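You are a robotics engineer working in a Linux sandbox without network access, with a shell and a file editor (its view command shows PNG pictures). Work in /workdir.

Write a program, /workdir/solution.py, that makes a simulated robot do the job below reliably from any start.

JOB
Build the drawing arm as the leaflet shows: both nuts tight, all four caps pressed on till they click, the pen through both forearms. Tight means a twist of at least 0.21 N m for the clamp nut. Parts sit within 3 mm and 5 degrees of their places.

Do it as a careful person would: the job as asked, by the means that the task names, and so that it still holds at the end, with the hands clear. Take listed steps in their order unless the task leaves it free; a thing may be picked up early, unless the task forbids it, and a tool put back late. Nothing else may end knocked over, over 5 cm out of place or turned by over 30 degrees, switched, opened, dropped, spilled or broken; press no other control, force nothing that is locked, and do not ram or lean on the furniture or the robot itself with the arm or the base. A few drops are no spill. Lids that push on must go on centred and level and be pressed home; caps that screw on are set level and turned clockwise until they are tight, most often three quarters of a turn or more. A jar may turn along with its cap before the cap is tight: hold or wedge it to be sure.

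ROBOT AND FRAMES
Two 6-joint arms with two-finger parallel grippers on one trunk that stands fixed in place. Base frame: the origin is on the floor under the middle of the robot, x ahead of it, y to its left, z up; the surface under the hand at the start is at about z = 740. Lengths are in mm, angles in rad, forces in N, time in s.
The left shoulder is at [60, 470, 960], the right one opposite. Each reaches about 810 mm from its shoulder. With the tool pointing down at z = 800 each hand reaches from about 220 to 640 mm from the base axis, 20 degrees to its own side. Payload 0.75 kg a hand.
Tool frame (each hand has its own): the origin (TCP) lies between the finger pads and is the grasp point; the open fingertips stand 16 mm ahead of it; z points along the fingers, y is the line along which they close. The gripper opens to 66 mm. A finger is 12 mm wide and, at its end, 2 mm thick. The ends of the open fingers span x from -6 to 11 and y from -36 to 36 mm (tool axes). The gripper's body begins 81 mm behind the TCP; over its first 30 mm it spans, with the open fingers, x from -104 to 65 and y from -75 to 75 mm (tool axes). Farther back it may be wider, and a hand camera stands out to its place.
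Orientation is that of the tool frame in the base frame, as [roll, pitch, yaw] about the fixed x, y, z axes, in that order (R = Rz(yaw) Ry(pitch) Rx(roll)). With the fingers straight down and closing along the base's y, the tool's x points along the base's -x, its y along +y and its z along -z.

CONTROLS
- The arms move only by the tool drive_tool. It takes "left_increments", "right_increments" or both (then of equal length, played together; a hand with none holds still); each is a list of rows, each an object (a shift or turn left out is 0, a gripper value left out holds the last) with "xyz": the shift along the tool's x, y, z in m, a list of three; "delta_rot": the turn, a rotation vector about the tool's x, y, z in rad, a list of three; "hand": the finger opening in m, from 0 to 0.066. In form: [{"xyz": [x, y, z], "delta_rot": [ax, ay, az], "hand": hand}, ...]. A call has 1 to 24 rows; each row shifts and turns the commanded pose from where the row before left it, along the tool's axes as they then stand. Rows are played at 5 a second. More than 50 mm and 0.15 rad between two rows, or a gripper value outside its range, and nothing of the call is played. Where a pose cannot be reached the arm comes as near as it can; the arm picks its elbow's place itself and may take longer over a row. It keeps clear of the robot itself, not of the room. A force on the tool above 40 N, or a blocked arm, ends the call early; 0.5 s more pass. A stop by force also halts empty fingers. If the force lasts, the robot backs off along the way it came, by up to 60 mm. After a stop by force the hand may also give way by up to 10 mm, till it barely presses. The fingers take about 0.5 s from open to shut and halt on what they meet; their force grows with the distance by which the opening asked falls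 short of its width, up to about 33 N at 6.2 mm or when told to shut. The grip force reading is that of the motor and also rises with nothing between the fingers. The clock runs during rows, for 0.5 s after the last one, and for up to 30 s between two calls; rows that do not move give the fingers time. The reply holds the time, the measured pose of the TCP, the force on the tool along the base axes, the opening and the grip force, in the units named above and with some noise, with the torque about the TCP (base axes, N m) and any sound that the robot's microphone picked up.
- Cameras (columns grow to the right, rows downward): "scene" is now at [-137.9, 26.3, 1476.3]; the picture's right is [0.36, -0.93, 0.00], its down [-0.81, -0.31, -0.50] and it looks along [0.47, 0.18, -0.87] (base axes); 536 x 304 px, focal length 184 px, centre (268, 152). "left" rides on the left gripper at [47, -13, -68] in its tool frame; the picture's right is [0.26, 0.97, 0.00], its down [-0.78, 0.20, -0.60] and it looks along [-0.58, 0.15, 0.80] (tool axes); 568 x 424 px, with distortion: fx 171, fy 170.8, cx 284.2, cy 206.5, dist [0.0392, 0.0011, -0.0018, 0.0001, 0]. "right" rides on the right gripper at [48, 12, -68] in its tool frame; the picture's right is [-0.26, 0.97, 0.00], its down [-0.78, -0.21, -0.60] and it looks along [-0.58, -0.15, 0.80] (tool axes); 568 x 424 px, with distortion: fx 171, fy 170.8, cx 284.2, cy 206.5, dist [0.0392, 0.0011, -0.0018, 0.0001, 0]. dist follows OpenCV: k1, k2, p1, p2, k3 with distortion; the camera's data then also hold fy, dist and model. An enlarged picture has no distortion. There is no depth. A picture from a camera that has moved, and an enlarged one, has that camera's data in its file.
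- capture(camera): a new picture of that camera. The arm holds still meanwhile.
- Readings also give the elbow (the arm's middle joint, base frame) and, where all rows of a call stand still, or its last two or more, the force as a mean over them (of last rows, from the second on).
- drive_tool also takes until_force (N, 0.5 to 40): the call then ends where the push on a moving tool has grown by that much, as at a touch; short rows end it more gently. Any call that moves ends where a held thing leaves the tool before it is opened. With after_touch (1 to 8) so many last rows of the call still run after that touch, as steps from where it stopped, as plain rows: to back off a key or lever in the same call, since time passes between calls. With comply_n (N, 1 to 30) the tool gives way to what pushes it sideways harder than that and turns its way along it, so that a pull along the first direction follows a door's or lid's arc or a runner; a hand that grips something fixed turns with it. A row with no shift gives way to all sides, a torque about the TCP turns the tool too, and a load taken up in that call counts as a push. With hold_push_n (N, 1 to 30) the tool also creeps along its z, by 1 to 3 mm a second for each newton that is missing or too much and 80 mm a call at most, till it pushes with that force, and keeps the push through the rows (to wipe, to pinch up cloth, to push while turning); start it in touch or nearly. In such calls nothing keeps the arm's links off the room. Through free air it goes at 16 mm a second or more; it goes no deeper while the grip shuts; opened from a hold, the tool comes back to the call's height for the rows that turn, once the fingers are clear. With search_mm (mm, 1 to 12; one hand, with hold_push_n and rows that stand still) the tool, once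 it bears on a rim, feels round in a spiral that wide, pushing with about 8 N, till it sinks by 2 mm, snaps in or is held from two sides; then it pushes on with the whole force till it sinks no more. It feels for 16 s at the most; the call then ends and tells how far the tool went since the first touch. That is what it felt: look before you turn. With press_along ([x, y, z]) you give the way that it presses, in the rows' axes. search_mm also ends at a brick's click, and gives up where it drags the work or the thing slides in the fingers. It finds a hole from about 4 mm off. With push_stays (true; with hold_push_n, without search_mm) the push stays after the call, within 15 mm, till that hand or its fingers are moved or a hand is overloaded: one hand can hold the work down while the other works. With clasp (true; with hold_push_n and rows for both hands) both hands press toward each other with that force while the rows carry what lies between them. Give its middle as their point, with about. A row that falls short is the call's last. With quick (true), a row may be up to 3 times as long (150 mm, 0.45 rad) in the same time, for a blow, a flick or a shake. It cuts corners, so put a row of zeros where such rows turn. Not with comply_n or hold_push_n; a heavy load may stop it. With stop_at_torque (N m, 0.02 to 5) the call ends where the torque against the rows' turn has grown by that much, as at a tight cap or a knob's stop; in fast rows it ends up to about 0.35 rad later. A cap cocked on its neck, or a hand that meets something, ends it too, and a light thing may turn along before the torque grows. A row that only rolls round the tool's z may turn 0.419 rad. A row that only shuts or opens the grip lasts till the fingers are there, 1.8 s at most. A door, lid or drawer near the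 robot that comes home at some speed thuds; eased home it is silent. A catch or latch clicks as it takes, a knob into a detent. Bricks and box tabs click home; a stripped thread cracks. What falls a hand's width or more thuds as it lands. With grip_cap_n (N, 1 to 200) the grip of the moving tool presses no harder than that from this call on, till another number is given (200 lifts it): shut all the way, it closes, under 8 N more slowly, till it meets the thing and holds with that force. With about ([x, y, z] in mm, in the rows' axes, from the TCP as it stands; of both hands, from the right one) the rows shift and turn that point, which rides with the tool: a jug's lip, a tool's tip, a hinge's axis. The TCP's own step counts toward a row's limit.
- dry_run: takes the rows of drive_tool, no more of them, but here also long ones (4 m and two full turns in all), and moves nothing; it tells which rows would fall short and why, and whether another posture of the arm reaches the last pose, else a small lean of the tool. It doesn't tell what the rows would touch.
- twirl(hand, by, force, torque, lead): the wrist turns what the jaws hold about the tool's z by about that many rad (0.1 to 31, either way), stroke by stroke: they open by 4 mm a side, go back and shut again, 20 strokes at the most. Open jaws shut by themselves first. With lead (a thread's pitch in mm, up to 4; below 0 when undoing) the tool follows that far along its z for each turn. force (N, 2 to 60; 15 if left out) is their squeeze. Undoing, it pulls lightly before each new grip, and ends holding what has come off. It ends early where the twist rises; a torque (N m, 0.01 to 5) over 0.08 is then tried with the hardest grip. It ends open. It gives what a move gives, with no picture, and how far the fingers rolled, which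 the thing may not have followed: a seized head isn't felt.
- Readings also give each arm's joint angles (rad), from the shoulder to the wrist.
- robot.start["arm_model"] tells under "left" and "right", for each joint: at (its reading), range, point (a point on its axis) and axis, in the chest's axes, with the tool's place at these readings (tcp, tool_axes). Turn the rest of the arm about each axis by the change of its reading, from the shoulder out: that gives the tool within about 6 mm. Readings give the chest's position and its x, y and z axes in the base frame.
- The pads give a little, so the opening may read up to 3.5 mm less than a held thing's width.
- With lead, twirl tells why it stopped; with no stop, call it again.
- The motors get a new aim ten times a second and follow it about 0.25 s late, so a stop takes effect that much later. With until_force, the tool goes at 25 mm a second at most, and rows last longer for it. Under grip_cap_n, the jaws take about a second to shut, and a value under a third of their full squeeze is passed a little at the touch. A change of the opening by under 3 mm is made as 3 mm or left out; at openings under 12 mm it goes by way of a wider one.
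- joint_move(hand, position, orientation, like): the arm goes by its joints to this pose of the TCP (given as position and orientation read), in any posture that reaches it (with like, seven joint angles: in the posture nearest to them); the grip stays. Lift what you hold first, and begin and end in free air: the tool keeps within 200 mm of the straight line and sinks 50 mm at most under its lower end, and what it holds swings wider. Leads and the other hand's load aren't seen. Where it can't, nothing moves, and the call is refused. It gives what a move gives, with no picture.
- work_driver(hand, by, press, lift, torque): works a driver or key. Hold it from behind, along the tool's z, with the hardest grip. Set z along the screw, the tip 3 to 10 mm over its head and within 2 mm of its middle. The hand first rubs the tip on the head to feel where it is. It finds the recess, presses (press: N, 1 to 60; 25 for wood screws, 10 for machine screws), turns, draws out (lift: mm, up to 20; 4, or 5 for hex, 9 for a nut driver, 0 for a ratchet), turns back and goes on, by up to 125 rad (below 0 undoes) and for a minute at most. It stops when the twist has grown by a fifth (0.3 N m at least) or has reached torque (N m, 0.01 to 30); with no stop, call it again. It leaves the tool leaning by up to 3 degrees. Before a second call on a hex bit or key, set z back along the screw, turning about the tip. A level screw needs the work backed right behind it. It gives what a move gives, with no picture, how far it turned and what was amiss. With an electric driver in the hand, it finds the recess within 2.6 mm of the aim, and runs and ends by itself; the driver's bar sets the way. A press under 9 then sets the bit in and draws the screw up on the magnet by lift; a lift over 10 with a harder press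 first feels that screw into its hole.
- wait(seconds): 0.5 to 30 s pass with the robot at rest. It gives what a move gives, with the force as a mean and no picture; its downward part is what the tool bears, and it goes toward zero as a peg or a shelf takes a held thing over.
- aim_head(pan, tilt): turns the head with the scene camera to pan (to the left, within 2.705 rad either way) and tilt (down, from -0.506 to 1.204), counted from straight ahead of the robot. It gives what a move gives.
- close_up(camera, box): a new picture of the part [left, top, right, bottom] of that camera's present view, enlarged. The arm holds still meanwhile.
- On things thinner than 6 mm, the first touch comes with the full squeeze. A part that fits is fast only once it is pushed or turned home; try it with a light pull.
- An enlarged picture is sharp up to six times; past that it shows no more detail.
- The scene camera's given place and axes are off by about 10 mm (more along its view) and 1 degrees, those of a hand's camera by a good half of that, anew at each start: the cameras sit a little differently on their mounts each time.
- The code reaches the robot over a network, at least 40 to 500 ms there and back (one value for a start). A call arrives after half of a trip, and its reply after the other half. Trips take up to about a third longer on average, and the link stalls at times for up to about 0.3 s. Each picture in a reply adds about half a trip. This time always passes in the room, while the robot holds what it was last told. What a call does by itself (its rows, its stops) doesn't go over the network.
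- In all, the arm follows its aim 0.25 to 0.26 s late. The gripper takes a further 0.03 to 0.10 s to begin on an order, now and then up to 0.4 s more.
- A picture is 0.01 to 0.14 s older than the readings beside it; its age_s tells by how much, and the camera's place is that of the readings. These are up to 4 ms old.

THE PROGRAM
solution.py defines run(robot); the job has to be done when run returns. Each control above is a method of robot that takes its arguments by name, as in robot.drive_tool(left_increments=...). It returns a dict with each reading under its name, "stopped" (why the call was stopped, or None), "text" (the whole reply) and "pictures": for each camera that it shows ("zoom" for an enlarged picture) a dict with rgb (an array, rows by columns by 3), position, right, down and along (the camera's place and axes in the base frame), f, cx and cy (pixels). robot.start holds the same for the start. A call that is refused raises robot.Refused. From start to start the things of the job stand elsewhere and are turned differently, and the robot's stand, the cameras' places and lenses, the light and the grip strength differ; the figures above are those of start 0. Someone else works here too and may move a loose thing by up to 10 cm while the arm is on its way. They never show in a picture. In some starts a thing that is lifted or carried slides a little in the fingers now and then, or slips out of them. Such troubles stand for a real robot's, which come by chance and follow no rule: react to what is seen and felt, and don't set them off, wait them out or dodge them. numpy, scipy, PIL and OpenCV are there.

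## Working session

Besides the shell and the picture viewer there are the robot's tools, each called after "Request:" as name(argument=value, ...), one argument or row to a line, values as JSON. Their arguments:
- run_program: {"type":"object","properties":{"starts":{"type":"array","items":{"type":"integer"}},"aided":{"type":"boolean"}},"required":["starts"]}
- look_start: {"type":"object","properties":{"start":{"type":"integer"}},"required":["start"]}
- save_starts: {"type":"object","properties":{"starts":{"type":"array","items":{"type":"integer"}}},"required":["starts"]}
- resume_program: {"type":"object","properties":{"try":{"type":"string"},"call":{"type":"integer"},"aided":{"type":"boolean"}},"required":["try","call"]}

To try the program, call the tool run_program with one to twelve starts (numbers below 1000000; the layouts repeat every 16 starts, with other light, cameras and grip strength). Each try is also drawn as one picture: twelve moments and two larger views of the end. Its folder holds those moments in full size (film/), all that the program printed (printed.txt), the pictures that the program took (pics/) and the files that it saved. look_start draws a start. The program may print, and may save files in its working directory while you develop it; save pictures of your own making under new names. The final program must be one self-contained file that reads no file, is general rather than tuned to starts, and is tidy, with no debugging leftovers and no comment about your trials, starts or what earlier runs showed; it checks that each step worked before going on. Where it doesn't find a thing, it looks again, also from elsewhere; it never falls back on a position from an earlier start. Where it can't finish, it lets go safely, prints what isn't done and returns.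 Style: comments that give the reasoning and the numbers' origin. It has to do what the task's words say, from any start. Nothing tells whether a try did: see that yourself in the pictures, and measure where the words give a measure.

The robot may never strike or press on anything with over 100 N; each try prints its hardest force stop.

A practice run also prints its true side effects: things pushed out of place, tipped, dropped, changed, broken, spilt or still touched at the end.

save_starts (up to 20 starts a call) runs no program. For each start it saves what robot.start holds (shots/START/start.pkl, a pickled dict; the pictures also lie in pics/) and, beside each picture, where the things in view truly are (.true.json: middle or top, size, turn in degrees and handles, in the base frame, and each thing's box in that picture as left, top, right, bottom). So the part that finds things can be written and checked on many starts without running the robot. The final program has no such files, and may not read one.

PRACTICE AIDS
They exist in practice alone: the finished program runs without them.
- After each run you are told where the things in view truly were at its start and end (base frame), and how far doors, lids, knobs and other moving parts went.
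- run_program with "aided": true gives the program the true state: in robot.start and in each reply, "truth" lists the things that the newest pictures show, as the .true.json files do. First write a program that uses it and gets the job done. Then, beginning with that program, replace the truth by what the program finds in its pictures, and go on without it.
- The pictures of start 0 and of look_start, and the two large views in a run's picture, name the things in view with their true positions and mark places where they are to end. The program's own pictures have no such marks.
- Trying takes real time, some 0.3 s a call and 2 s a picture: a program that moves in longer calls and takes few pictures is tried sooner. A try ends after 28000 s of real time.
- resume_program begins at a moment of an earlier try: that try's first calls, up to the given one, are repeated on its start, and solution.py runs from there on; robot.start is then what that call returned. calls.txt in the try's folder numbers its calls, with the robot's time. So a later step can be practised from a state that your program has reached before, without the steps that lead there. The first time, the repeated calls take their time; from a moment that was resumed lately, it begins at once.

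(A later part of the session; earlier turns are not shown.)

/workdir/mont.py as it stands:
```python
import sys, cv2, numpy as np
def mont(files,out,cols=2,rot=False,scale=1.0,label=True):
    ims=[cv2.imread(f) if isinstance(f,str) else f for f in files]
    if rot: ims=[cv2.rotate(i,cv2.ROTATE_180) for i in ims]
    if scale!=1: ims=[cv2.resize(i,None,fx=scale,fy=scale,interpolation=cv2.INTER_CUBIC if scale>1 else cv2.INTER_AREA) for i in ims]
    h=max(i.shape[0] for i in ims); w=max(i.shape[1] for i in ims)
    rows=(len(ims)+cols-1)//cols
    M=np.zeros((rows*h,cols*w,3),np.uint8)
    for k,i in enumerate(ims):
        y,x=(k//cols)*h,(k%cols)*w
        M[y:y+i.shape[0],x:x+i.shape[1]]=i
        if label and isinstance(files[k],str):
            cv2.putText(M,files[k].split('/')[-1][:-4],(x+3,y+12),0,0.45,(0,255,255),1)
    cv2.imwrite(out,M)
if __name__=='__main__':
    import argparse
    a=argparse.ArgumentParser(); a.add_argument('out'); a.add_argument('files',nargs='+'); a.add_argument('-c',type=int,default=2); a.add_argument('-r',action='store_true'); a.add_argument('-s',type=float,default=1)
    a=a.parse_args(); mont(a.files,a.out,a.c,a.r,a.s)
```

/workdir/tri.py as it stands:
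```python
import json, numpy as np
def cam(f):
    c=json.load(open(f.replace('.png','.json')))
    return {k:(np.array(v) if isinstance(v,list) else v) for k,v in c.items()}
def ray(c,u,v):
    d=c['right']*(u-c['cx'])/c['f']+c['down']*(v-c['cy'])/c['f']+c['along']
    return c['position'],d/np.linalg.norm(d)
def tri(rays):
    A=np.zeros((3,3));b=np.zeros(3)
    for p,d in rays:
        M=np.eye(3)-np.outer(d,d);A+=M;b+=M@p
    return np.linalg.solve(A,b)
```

```bash
cd /workdir; cat > solution.py <<'E'
import numpy as np, cv2
from scipy.spatial.transform import Rotation as Rot

def pose(r,h):
    return np.array(r[h+'_position'],float), Rot.from_euler('xyz',r[h+'_orientation']).as_matrix()

def rows_to(p0,R0,p1,R1,hand=None,step=45,rs=0.14):
    rv=Rot.from_matrix(R0.T@R1).as_rotvec()
    n=int(max(1,np.ceil(np.linalg.norm(p1-p0)/step),np.ceil(np.linalg.norm(rv)/rs)))
    rows=[];R=R0
    for i in range(n):
        d={'xyz':list(R.T@(p1-p0)/n/1000),'delta_rot':list(rv/n)}
        if hand is not None:d['hand']=hand
        rows.append(d);R=R@Rot.from_rotvec(rv/n).as_matrix()
    return rows
D=np.diag([-1.,1,-1])
def proj(c,P):
    d=np.array(P)-c['position']
    x,y,z=d@c['right'],d@c['down'],d@c['along']
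    x/=z;y/=z
    if 'dist' in c:
        r2=x*x+y*y;k=1+c['dist'][0]*r2+c['dist'][1]*r2*r2
        x*=k;y*=k
    return c['cx']+c['f']*x,c['cy']+c['f']*y,z
def run(robot):
    r=robot.start
    def go(h,p,R):
        nonlocal r
        p0,R0=pose(r,h)
        r=robot.drive_tool(**{h+'_increments':rows_to(p0,R0,np.array(p,float),R)})
        print(r[h+'_position'],r['stopped'])
    def zoom(h,P,w):
        c=robot.capture(camera=h)['pictures'][h]
        u,v,z=proj(c,P)
        a=w/z*c['f']/2
        print(u,v,a)
        box=[int(max(0,u-a)),int(max(0,v-a*.75)),int(min(567,u+a)),int(min(423,v+a*.75))]
        robot.close_up(camera=h,box=box)
    go('right',[300,-350,1000],D)
    B=np.array([690,255,745.]);up=np.array([110,0,300.]);rt=np.array([0,-430,0.])
    for row in range(3):
        for col in range(4):
            P=B+up*(0.03+0.86*(2.5-row)/3)+rt*(0.03+0.94*(col+.5)/4)
            h='left' if col<3 else 'left'
            go(h,P+[-130,0,70],Rot.from_euler('y',-0.6).as_matrix()@D)
            zoom(h,P,170)
E
```

```text
(no output)
```

Request:
run_program(
  starts=[0],
)

```text
start 0: the program ran to its end; ended at 27 s after 37 calls; force stops 2, the hardest at 40 N; side effects: none; picture: runs/004_start0/film.png
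truly, at the start (base frame, mm): drawing slate middle [365.0, 300.0, 761.0], turned -90.0 degrees; servo motor middle [291.0, 183.0, 780.0], turned -28.0 degrees; upper arm middle [485.0, 397.0, 768.0], turned -90.0 degrees; spacer ring middle [342.0, -90.0, 755.0], turned 53.0 degrees; footed forearm middle [565.0, 381.0, 775.0], turned -90.0 degrees; servo motor middle [363.0, -142.0, 780.0], turned -24.0 degrees; upper arm middle [430.0, 397.0, 768.0], turned -90.0 degrees; spacer ring middle [273.0, -289.0, 745.0], turned 17.0 degrees; plain forearm middle [495.0, -204.0, 763.0], turned -90.0 degrees; clamp bar middle [575.0, -190.0, 762.0], turned -90.0 degrees; felt pen middle [574.0, -320.0, 802.0], turned -90.0 degrees; shaft cap middle [450.0, 209.0, 756.0], turned -135.0 degrees; elbow cap middle [271.0, -237.0, 747.0], turned 97.0 degrees; clamp nut middle [555.0, 287.0, 757.0], turned 26.0 degrees; shaft cap middle [382.0, 201.0, 756.0], turned 138.0 degrees; elbow cap middle [244.0, -318.0, 747.0], turned 75.0 degrees
truly, at the end (base frame, mm): drawing slate middle [365.0, 300.0, 761.0], turned -90.0 degrees; servo motor middle [291.0, 183.0, 780.0], turned -28.0 degrees; spacer ring middle [342.0, -90.0, 755.0], turned 53.0 degrees; footed forearm middle [565.0, 381.0, 775.0], turned -90.0 degrees; servo motor middle [363.0, -142.0, 780.0], turned -24.0 degrees; upper arm middle [430.0, 397.0, 768.0], turned -90.0 degrees; spacer ring middle [273.0, -289.0, 745.0], turned 17.0 degrees; plain forearm middle [495.0, -204.0, 763.0], turned -90.0 degrees; clamp bar middle [575.0, -190.0, 762.0], turned -90.0 degrees; felt pen middle [574.0, -320.0, 802.0], turned -90.0 degrees; elbow cap middle [271.0, -237.0, 747.0], turned 97.0 degrees; clamp nut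 middle [555.0, 287.0, 757.0], turned 26.0 degrees; elbow cap middle [244.0, -318.0, 747.0], turned 75.0 degrees; clamp nut middle [495.0, -320.0, 757.0], turned -90.0 degrees; plotter base middle [473.0, 50.0, 784.0], turned -90.0 degrees; plotter lesson board middle [465.0, 50.0, 771.0], turned -90.0 degrees
[301.1, -345.6, 995.8] None
[637.0, 192.3, 1034.3] None
269.36990507857325 191.91436434967193 62.78286281251569
[641.4, 174.6, 1036.7] None
202.7903388313759 178.32927302508017 68.34781255866721
[642.6, 169.7, 1023.9] None
107.72256709889498 162.36465530172262 74.33471896852153
[641.7, 167.8, 1020.5] None
-24.711794569274844 139.95320612723543 80.81506248574574
[611.8, 187.5, 954.1] None
273.4169871143082 188.2100774357861 63.540572502525436
[609.2, 96.4, 974.2] None
269.9228607117882 172.72453074780339 62.14419136939247
[609.7, 81.2, 973.4] None
200.5262522772652 161.15781223807264 66.25246077923263
[596.9, 91.4, 915.0] stopped in row 2 (left hand): the force on the tool passed its limit at 40 N (the readings are from after the stop); the commanded pose is now the measured one
68.74041547095598 197.08134431561126 76.071901371249
[581.3, 189.0, 861.7] None
271.1091390434187 191.76594118805647 64.39645306758476
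[576.6, 94.4, 891.0] None
274.5484467096255 167.29994443611434 61.424692819485095
[582.8, 20.1, 925.6] None
271.33351309965485 121.69625968870638 60.811959950432765
[575.2, 28.7, 928.9] stopped in row 1 (left hand): the force on the tool passed its limit at 40 N (the readings are from after the stop); the commanded pose is now the measured one
180.4044093541906 110.33252062225041 63.53124469491614
```

```bash
cd /workdir; P=runs/004_start0/pics; ls $P/*zoom.png; python3 mont.py v/a.png -r -c 3 $(ls $P/*zoom.png | head -6);  python3 mont.py v/b.png -r -c 3 $(ls $P/*zoom.png | tail -6)
```

```text
runs/004_start0/pics/004_zoom.png
runs/004_start0/pics/008_zoom.png
runs/004_start0/pics/011_zoom.png
runs/004_start0/pics/014_zoom.png
runs/004_start0/pics/018_zoom.png
runs/004_start0/pics/021_zoom.png
runs/004_start0/pics/024_zoom.png
runs/004_start0/pics/028_zoom.png
runs/004_start0/pics/031_zoom.png
runs/004_start0/pics/035_zoom.png
runs/004_start0/pics/038_zoom.png
runs/004_start0/pics/041_zoom.png
```

View /workdir/v/a.png

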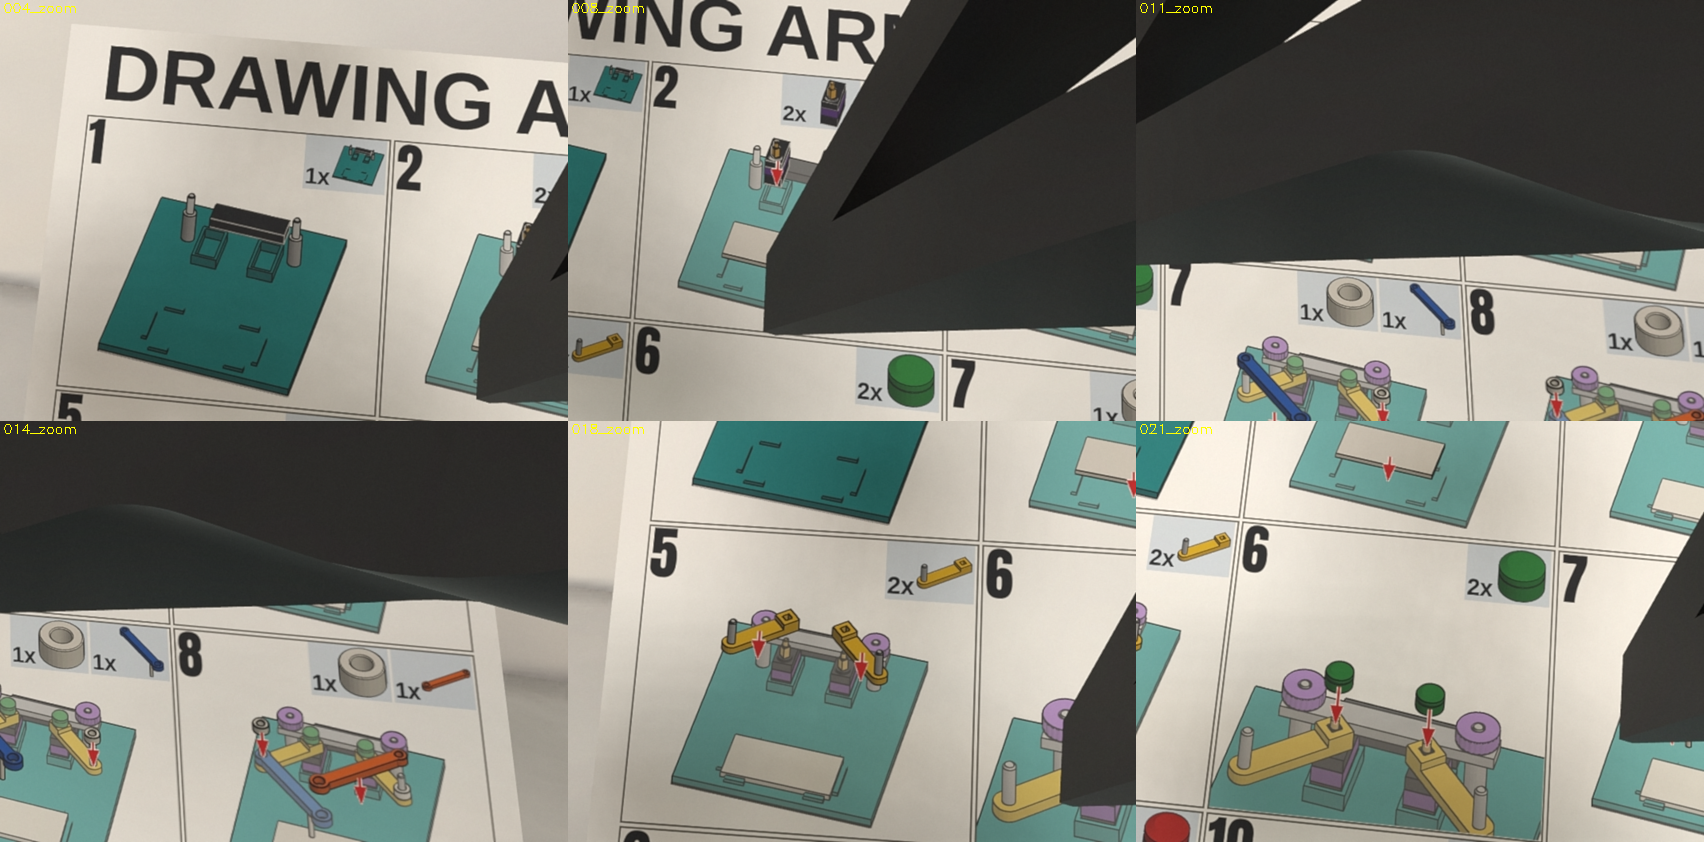

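View /workdir/v/b.png

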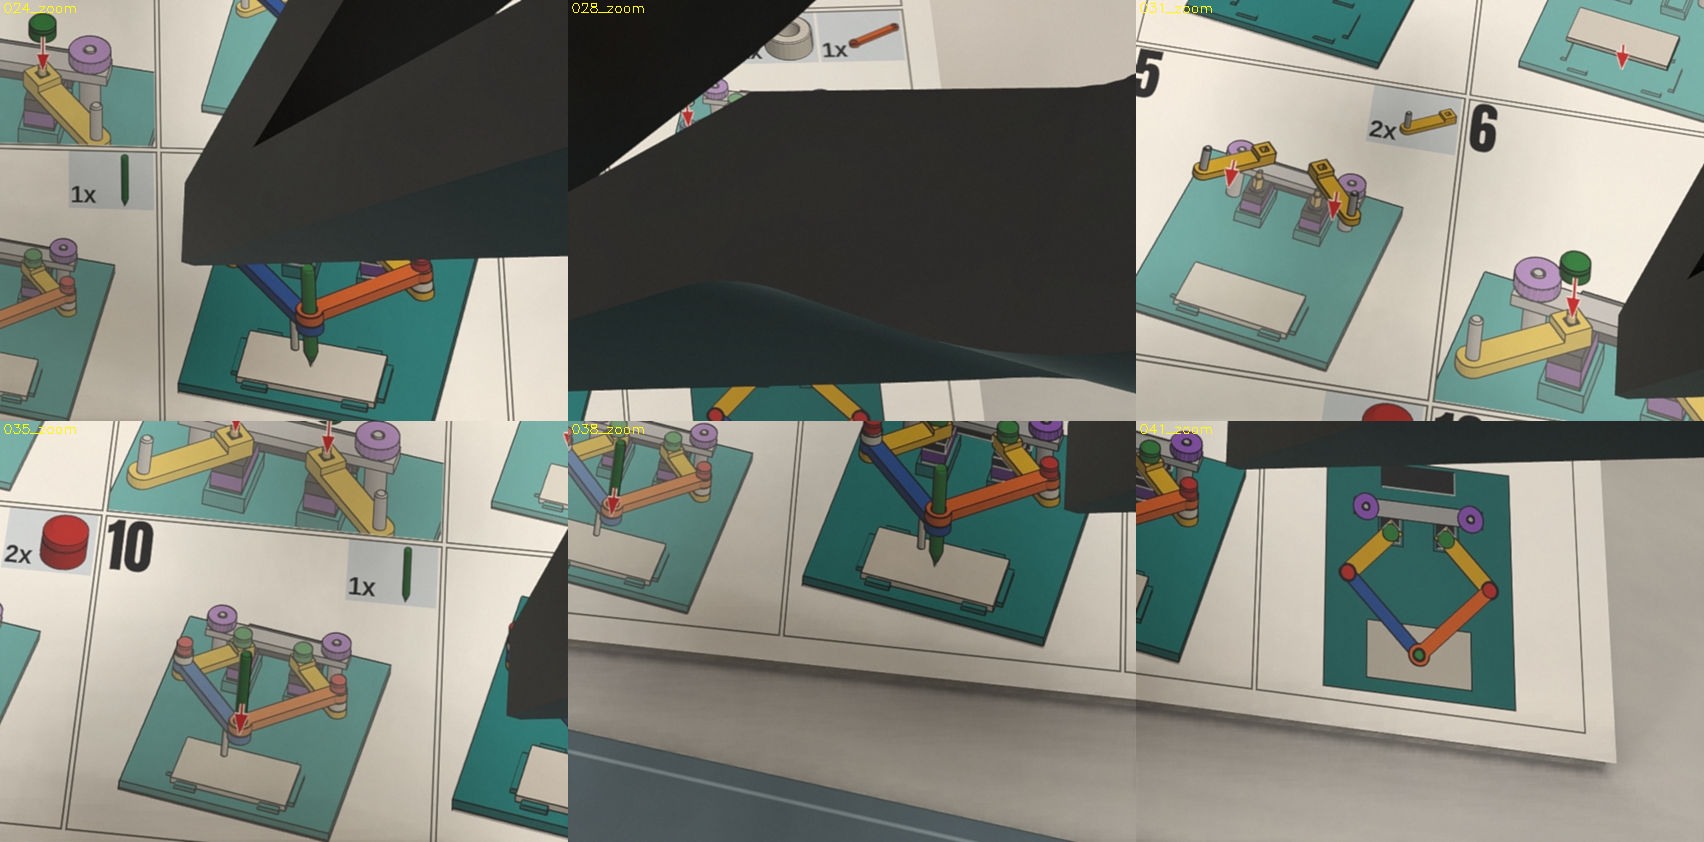

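View /workdir/runs/004_start0/film.png

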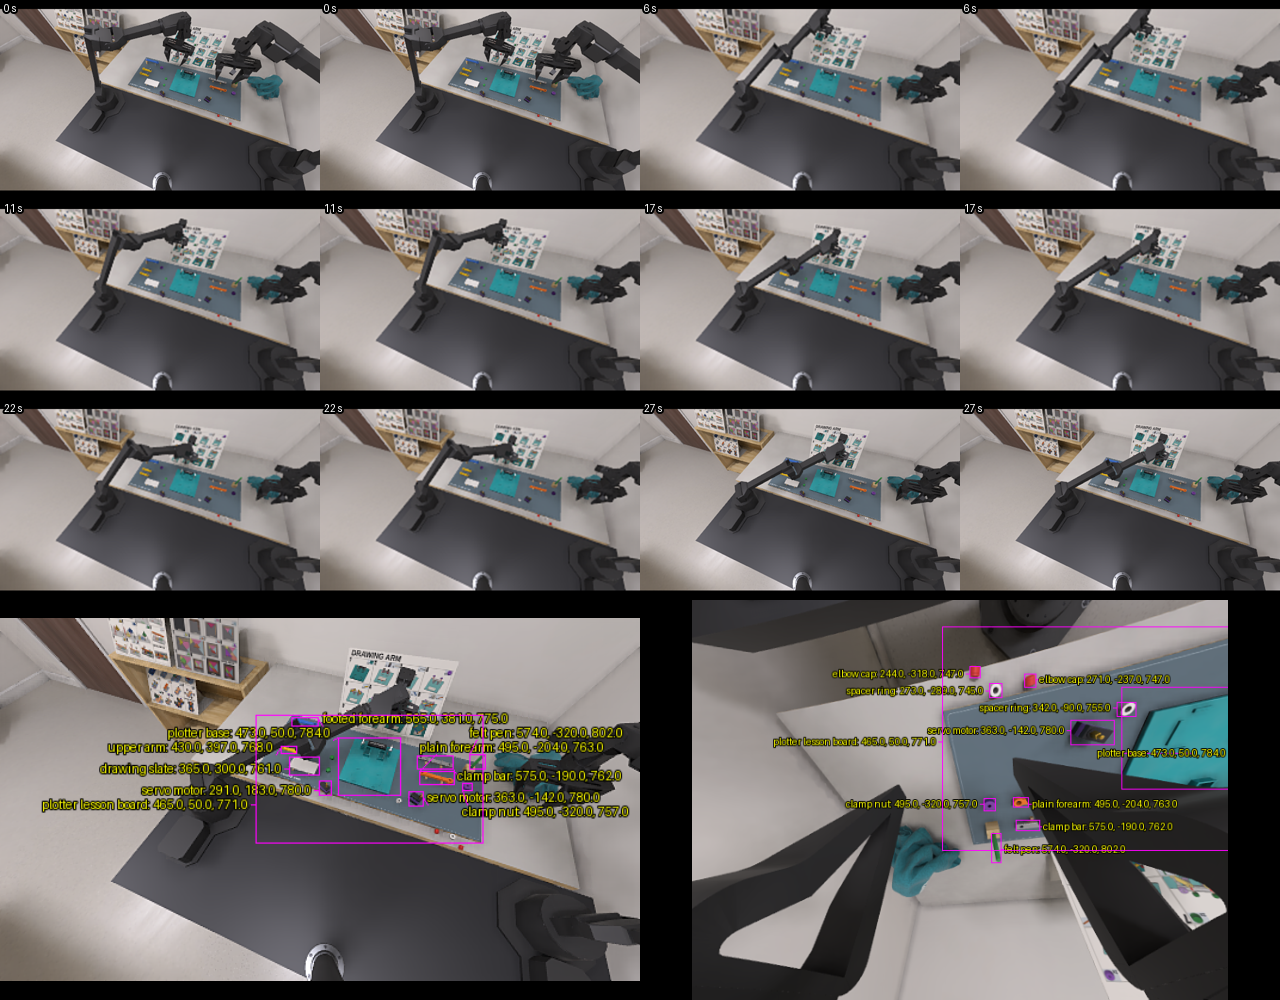

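```bash
cd /workdir
cat > lib0.py <<'E'
import numpy as np, cv2, json, pickle
from scipy.spatial.transform import Rotation as Rot
D=np.diag([-1.,1,-1])
def Rz(a): return Rot.from_euler('z',a).as_matrix()
def Ry(a): return Rot.from_euler('y',a).as_matrix()
def Rx(a): return Rot.from_euler('x',a).as_matrix()
def pose(r,h):
    return np.array(r[h+'_position'],float), Rot.from_euler('xyz',r[h+'_orientation']).as_matrix()
def rows_to(p0,R0,p1,R1,hand=None,step=45,rs=0.14):
    rv=Rot.from_matrix(R0.T@R1).as_rotvec()
    n=int(max(1,np.ceil(np.linalg.norm(p1-p0)/step),np.ceil(np.linalg.norm(rv)/rs)))
    rows=[];R=R0
    for i in range(n):
        d={'xyz':list(R.T@(p1-p0)/n/1000),'delta_rot':list(rv/n)}
        if hand is not None:d['hand']=hand/1000
        rows.append(d);R=R@Rot.from_rotvec(rv/n).as_matrix()
    return rows
def proj(c,P):
    d=np.array(P)-c['position']
    x,y,z=d@c['right'],d@c['down'],d@c['along']
    x/=z;y/=z
    if 'dist' in c:
        r2=x*x+y*y;k=1+c['dist'][0]*r2+c['dist'][1]*r2*r2
        x*=k;y*=k
    return c['cx']+c['f']*x,c['cy']+c['f']*y,z
class Rig:
    def __init__(s,robot):
        s.robot=robot; s.r=robot.start
        s.cmd={h:pose(s.r,h) for h in('left','right')}
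        s.mount={}; s.log=[]
        for h in s.cmd:
            c=robot.start['pictures'][h]; p,R=s.cmd[h]
            s.mount[h]={k:(R.T@(c[k]-p) if k=='position' else R.T@c[k] if k in('right','down','along') else c[k]) for k in c if k!='rgb'}
    def cam(s,h):
        p,R=pose(s.r,h); c=dict(s.mount[h]); c['position']=p+R@c['position']
        for k in('right','down','along'): c[k]=R@c[k]
        return c
    def go(s,h,p,R,hand=None,still=0,step=45,**kw):
        p=np.array(p,float)
        rows=rows_to(*s.cmd[h],p,R,hand,step)+[{}]*still
        while rows:
            s.r=s.robot.drive_tool(**{h+'_increments':rows[:24]},**kw); rows=rows[24:]
            if s.r['stopped']:
                print('STOP',s.r['stopped']); s.cmd[h]=pose(s.r,h); return False
        s.cmd[h]=(p,R)
        return True
    def zoom(s,h,P,w,tag=''):
        c=s.cam(h) if h!='scene' else s.scene
        u,v,z=proj(c,P); a=w/z*c['f']/2
        W,H=(568,424) if h!='scene' else (536,304)
        b=a*H/W
        u=np.clip(u,a,W-a); v=np.clip(v,b,H-b)
        box=[int(max(0,u-a)),int(max(0,v-b)),int(min(W,u+a)),int(min(H,v+b))]
        o=s.robot.close_up(camera=h,box=box)
        s.log.append(dict(tag=tag,cam=h,box=box,pic=o['pictures']['zoom'],truth=o.get('truth'),read={k:v for k,v in s.r.items() if k not in('pictures','text','truth')}))
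        return o
    def save(s):
        pickle.dump(s.log,open('log.pkl','wb'))
E
cat lib0.py > solution.py; cat >> solution.py <<'E'
def run(robot):
    import time
    g=Rig(robot)
    print(robot.start['truth'])
    B=np.array([422.5,-100,760])
    g.go('left',[300,250,1000],D)
    def view(h,P,dist,az,el,w,tag,tools=None):
        # camera looks at P from azimuth az / tilt el
        R=Rz(az)@Ry(-el)@D
        d=R@np.array([-0.2,0.0,0.98])
        campos=np.array(P)-dist*d
        p=campos-R@g.mount[h]['position']
        g.go(h,p,R,still=3)
        o=g.zoom(h,P,w,tag); print(tag,p.round(),g.r[h+'_position'],o.keys())
    view('right',B,330,0,-0.1,380,'base top')
    view('right',B+[70,0,10],200,0,-0.1,200,'base far')
    view('right',B+[-70,0,0],200,0,-0.1,200,'base near')
    view('right',B+[70,0,20],200,0,0.6,200,'base far front')
    view('right',B+[70,0,20],200,1.57,0.6,200,'base far side')
    view('right',B+[70,-45,30],160,0.8,0.7,100,'stud')
    view('right',B+[-70,0,0],200,1.57,0.6,200,'base near side')
    view('right',[525,-340,762],200,0,-0.1,200,'bar')
    view('right',[445,-354,762],200,0,-0.1,200,'orange')
    view('right',[485,-354,762],200,0,0.6,200,'orange bar')
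    view('right',[524,-470,800],220,0,0.7,200,'pen')
    view('right',[445,-470,760],150,0,-0.1,90,'nut')
    view('right',[445,-470,760],150,0,0.6,90,'nut')
    view('right',[370,-400,760],150,0,-0.1,90,'ring')
    view('right',[305,-400,760],150,0,0.4,90,'cap')
    view('right',[282,-295,790],180,0,-0.1,110,'servo')
    view('right',[282,-295,780],180,1.15,0.7,110,'servo')
    view('right',[282,-295,780],180,-0.4,0.5,110,'servo')
    g.go('right',[300,-400,1000],D)
    view('left',[315,150,762],200,0,-0.1,180,'slate')
    view('left',[315,150,762],200,0,0.5,180,'slate')
    view('left',[410,247,762],180,0,-0.1,160,'upper')
    view('left',[410,247,762],180,0,0.7,160,'upper')
    view('left',[515,231,795],180,0,-0.1,180,'blue')
    view('left',[515,231,780],200,0,0.8,180,'blue')
    view('left',[408,54,780],180,-0.6,0.6,110,'servo')
    view('left',[312,37,760],150,-0.8,0.5,90,'gcap')
    g.save()
E
```

```text
(no output)
```

Request:
run_program(
  starts=[12],
  aided=true,
)

```text
start 12: the program ran to its end; ended at 79 s after 54 calls; force stops 0; side effects: none; picture: runs/005_start12/film.png
truly, at the start (base frame, mm): drawing slate middle [315.0, 150.0, 761.0], turned -90.0 degrees; servo motor middle [408.0, 54.0, 780.0], turned -128.0 degrees; upper arm middle [435.0, 247.0, 768.0], turned -90.0 degrees; spacer ring middle [265.0, -250.0, 755.0], turned 60.0 degrees; footed forearm middle [515.0, 231.0, 775.0], turned -90.0 degrees; servo motor middle [282.0, -295.0, 780.0], turned 66.0 degrees; upper arm middle [380.0, 247.0, 768.0], turned -90.0 degrees; spacer ring middle [370.0, -400.0, 755.0], turned -90.0 degrees; plain forearm middle [445.0, -354.0, 763.0], turned -90.0 degrees; clamp bar middle [525.0, -340.0, 762.0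], turned -90.0 degrees; felt pen middle [524.0, -470.0, 802.0], turned -90.0 degrees; shaft cap middle [312.0, 37.0, 756.0], turned 130.0 degrees; elbow cap middle [305.0, -400.0, 756.0], turned -90.0 degrees; clamp nut middle [497.0, 64.0, 757.0], turned -64.0 degrees; elbow cap middle [374.0, -558.0, 746.0], turned 37.0 degrees; clamp nut middle [445.0, -470.0, 757.0], turned -90.0 degrees
truly, at the end (base frame, mm): drawing slate middle [315.0, 150.0, 761.0], turned -90.0 degrees; servo motor middle [408.0, 54.0, 780.0], turned -128.0 degrees; spacer ring middle [265.0, -250.0, 755.0], turned 60.0 degrees; footed forearm middle [515.0, 231.0, 775.0], turned -90.0 degrees; servo motor middle [282.0, -295.0, 780.0], turned 66.0 degrees; upper arm middle [380.0, 247.0, 768.0], turned -90.0 degrees; spacer ring middle [370.0, -400.0, 755.0], turned -90.0 degrees; plain forearm middle [445.0, -354.0, 763.0], turned -90.0 degrees; clamp bar middle [525.0, -340.0, 762.0], turned -90.0 degrees; felt pen middle [524.0, -470.0, 802.0], turned -90.0 degrees; shaft cap middle [312.0, 37.0, 756.0], turned 130.0 degrees; elbow cap middle [305.0, -400.0, 756.0], turned -90.0 degrees; clamp nut middle [497.0, 64.0, 757.0], turned -64.0 degrees; elbow cap middle [374.0, -558.0, 746.0], turned 37.0 degrees; clamp nut middle [445.0, -470.0, 757.0], turned -90.0 degrees; plotter lesson board middle [415.0, -100.0, 771.0], turned -90.0 degrees
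r [ 419. -366.  872.] [414.2, -368.5, 874.3] dict_keys(['stopped', 'text', '3.13 times; it has an f, cx and cy of its own', 'truth', 'pictures'])
pen [ 432. -482.  915.] [424.3, -480.8, 914.8] dict_keys(['stopped', 'text', '3.48 times; it has an f, cx and cy of its own', 'truth', 'pictures'])
nut [ 470. -482.  837.] [463.8, -482.6, 844.9] dict_keys(['stopped', 'text', '5.40 times; it has an f, cx and cy of its own', 'truth', 'pictures'])
nut [ 415. -482.  835.] [413.3, -481.0, 837.5] dict_keys(['stopped', 'text', '5.25 times; it has an f, cx and cy of its own', 'truth', 'pictures'])
ring [ 395. -412.  837.] [392.7, -414.9, 846.6] dict_keys(['stopped', 'text', '5.45 times; it has an f, cx and cy of its own', 'truth', 'pictures'])
cap [ 290. -412.  840.] [288.4, -413.5, 851.3] dict_keys(['stopped', 'text', '5.45 times; it has an f, cx and cy of its own', 'truth', 'pictures'])
servo [ 304. -307.  897.] [304.1, -310.3, 909.7] dict_keys(['stopped', 'text', '5.30 times; it has an f, cx and cy of its own', 'truth', 'pictures'])
servo [ 268. -356.  870.] [270.7, -356.3, 887.0] dict_keys(['stopped', 'text', '5.08 times; it has an f, cx and cy of its own', 'truth', 'pictures'])
servo [ 239. -290.  881.] [239.6, -294.1, 895.8] dict_keys(['stopped', 'text', '5.12 times; it has an f, cx and cy of its own', 'truth', 'pictures'])
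slate [336. 162. 889.] [334.3, 163.5, 892.9] dict_keys(['stopped', 'text', '3.44 times; it has an f, cx and cy of its own', 'truth', 'pictures'])
slate [261. 162. 878.] [261.8, 162.1, 876.5] dict_keys(['stopped', 'text', '3.32 times; it has an f, cx and cy of its own', 'truth', 'pictures'])
upper [433. 259. 869.] [429.7, 258.0, 872.9] dict_keys(['stopped', 'text', '3.52 times; it has an f, cx and cy of its own', 'truth', 'pictures'])
upper [349. 259. 853.] [349.2, 257.2, 850.5] dict_keys(['stopped', 'text', '3.42 times; it has an f, cx and cy of its own', 'truth', 'pictures'])
blue [538. 243. 902.] [535.4, 241.9, 904.4] dict_keys(['stopped', 'text', '3.09 times; it has an f, cx and cy of its own', 'truth', 'pictures'])
blue [429. 243. 875.] [428.3, 242.2, 869.8] dict_keys(['stopped', 'text', '3.38 times; it has an f, cx and cy of its own', 'truth', 'pictures'])
servo [373.  93. 877.] [370.6, 94.8, 881.7] dict_keys(['stopped', 'text', '5.03 times; it has an f, cx and cy of its own', 'truth', 'pictures'])
gcap [305.  62. 838.] [308.1, 60.5, 846.2] dict_keys(['stopped', 'text', '5.03 times; it has an f, cx and cy of its own', 'truth', 'pictures'])
```

```bash
cd /workdir; ls runs/005*/ runs/005*/pics | head -30
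```

```text
runs/005_start12/:
calls.txt
film
film.png
log.pkl
pics
printed.txt
solution.py

runs/005_start12/pics:
000_left.json
000_left.png
000_right.json
000_right.png
000_scene.json
000_scene.png
003_zoom.json
003_zoom.png
006_zoom.json
006_zoom.png
008_zoom.json
008_zoom.png
011_zoom.json
011_zoom.png
013_zoom.json
013_zoom.png
016_zoom.json
016_zoom.png
018_zoom.json
018_zoom.png
```

```bash
cd /workdir; P=runs/005_start12/pics; head -c 2500 runs/005_start12/printed.txt | tail -c 600; tail -26 runs/005_start12/printed.txt | cut -c1-70; python3 mont.py v/a.png -r -c 3 $(ls $P/*zoom.png | head -9);  python3 mont.py v/b.png -r -c 3 $(ls $P/*zoom.png | tail -n +10 | head -9); python3 mont.py v/c.png -r -c 3 $(ls $P/*zoom.png | tail -n +19)
```

```text
.0, 28.0, 14.0], 'yaw': -64.0, 'tilt': 0, 'foot_top_z': [750.0, 764.0]}, {'name': 'elbow cap', 'centre': [374.0, -558.0, 746.0], 'size': [15.0, 15.0, 13.0], 'yaw': 37.0, 'tilt': 0, 'foot_top_z': [740.0, 753.0]}, {'name': 'clamp nut', 'centre': [445.0, -470.0, 757.0], 'size': [28.0, 28.0, 14.0], 'yaw': -90.0, 'tilt': 0, 'foot_top_z': [750.0, 764.0]}]
base top [ 430. -112. 1016.] [430.7, -114.0, 1015.4] dict_keys(['stopped', 'text', '2.62 times; it has an f, cx and cy of its own', 'truth', 'pictures'])
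base far [ 513. -112.  897.] [506.2, -111.6, 902.8] dict_keys(['stopped', 'text', '3.17 times;base top [ 430. -112. 1016.] [430.7, -114.0, 1015.4] dict_keys(['stopp
base far [ 513. -112.  897.] [506.2, -111.6, 902.8] dict_keys(['stoppe
base near [ 373. -112.  887.] [368.1, -117.2, 878.9] dict_keys(['stopp
base far front [ 426. -112.  890.] [421.5, -116.6, 882.7] dict_keys(['
base far side [ 505. -166.  890.] [497.4, -166.8, 896.9] dict_keys(['s
stud [ 470. -186.  868.] [464.1, -188.0, 864.3] dict_keys(['stopped', 
base near side [ 365. -166.  870.] [356.8, -170.2, 865.9] dict_keys(['
bar [ 545. -352.  889.] [537.7, -351.7, 896.8] dict_keys(['stopped', '
orange [ 465. -366.  889.] [458.9, -369.1, 886.3] dict_keys(['stopped'
orange bar [ 419. -366.  872.] [414.2, -368.5, 874.3] dict_keys(['stop
pen [ 432. -482.  915.] [424.3, -480.8, 914.8] dict_keys(['stopped', '
nut [ 470. -482.  837.] [463.8, -482.6, 844.9] dict_keys(['stopped', '
nut [ 415. -482.  835.] [413.3, -481.0, 837.5] dict_keys(['stopped', '
ring [ 395. -412.  837.] [392.7, -414.9, 846.6] dict_keys(['stopped', 
cap [ 290. -412.  840.] [288.4, -413.5, 851.3] dict_keys(['stopped', '
servo [ 304. -307.  897.] [304.1, -310.3, 909.7] dict_keys(['stopped',
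servo [ 268. -356.  870.] [270.7, -356.3, 887.0] dict_keys(['stopped',
servo [ 239. -290.  881.] [239.6, -294.1, 895.8] dict_keys(['stopped',
slate [336. 162. 889.] [334.3, 163.5, 892.9] dict_keys(['stopped', 'te
slate [261. 162. 878.] [261.8, 162.1, 876.5] dict_keys(['stopped', 'te
upper [433. 259. 869.] [429.7, 258.0, 872.9] dict_keys(['stopped', 'te
upper [349. 259. 853.] [349.2, 257.2, 850.5] dict_keys(['stopped', 'te
blue [538. 243. 902.] [535.4, 241.9, 904.4] dict_keys(['stopped', 'tex
blue [429. 243. 875.] [428.3, 242.2, 869.8] dict_keys(['stopped', 'tex
servo [373.  93. 877.] [370.6, 94.8, 881.7] dict_keys(['stopped', 'tex
gcap [305.  62. 838.] [308.1, 60.5, 846.2] dict_keys(['stopped', 'text
```

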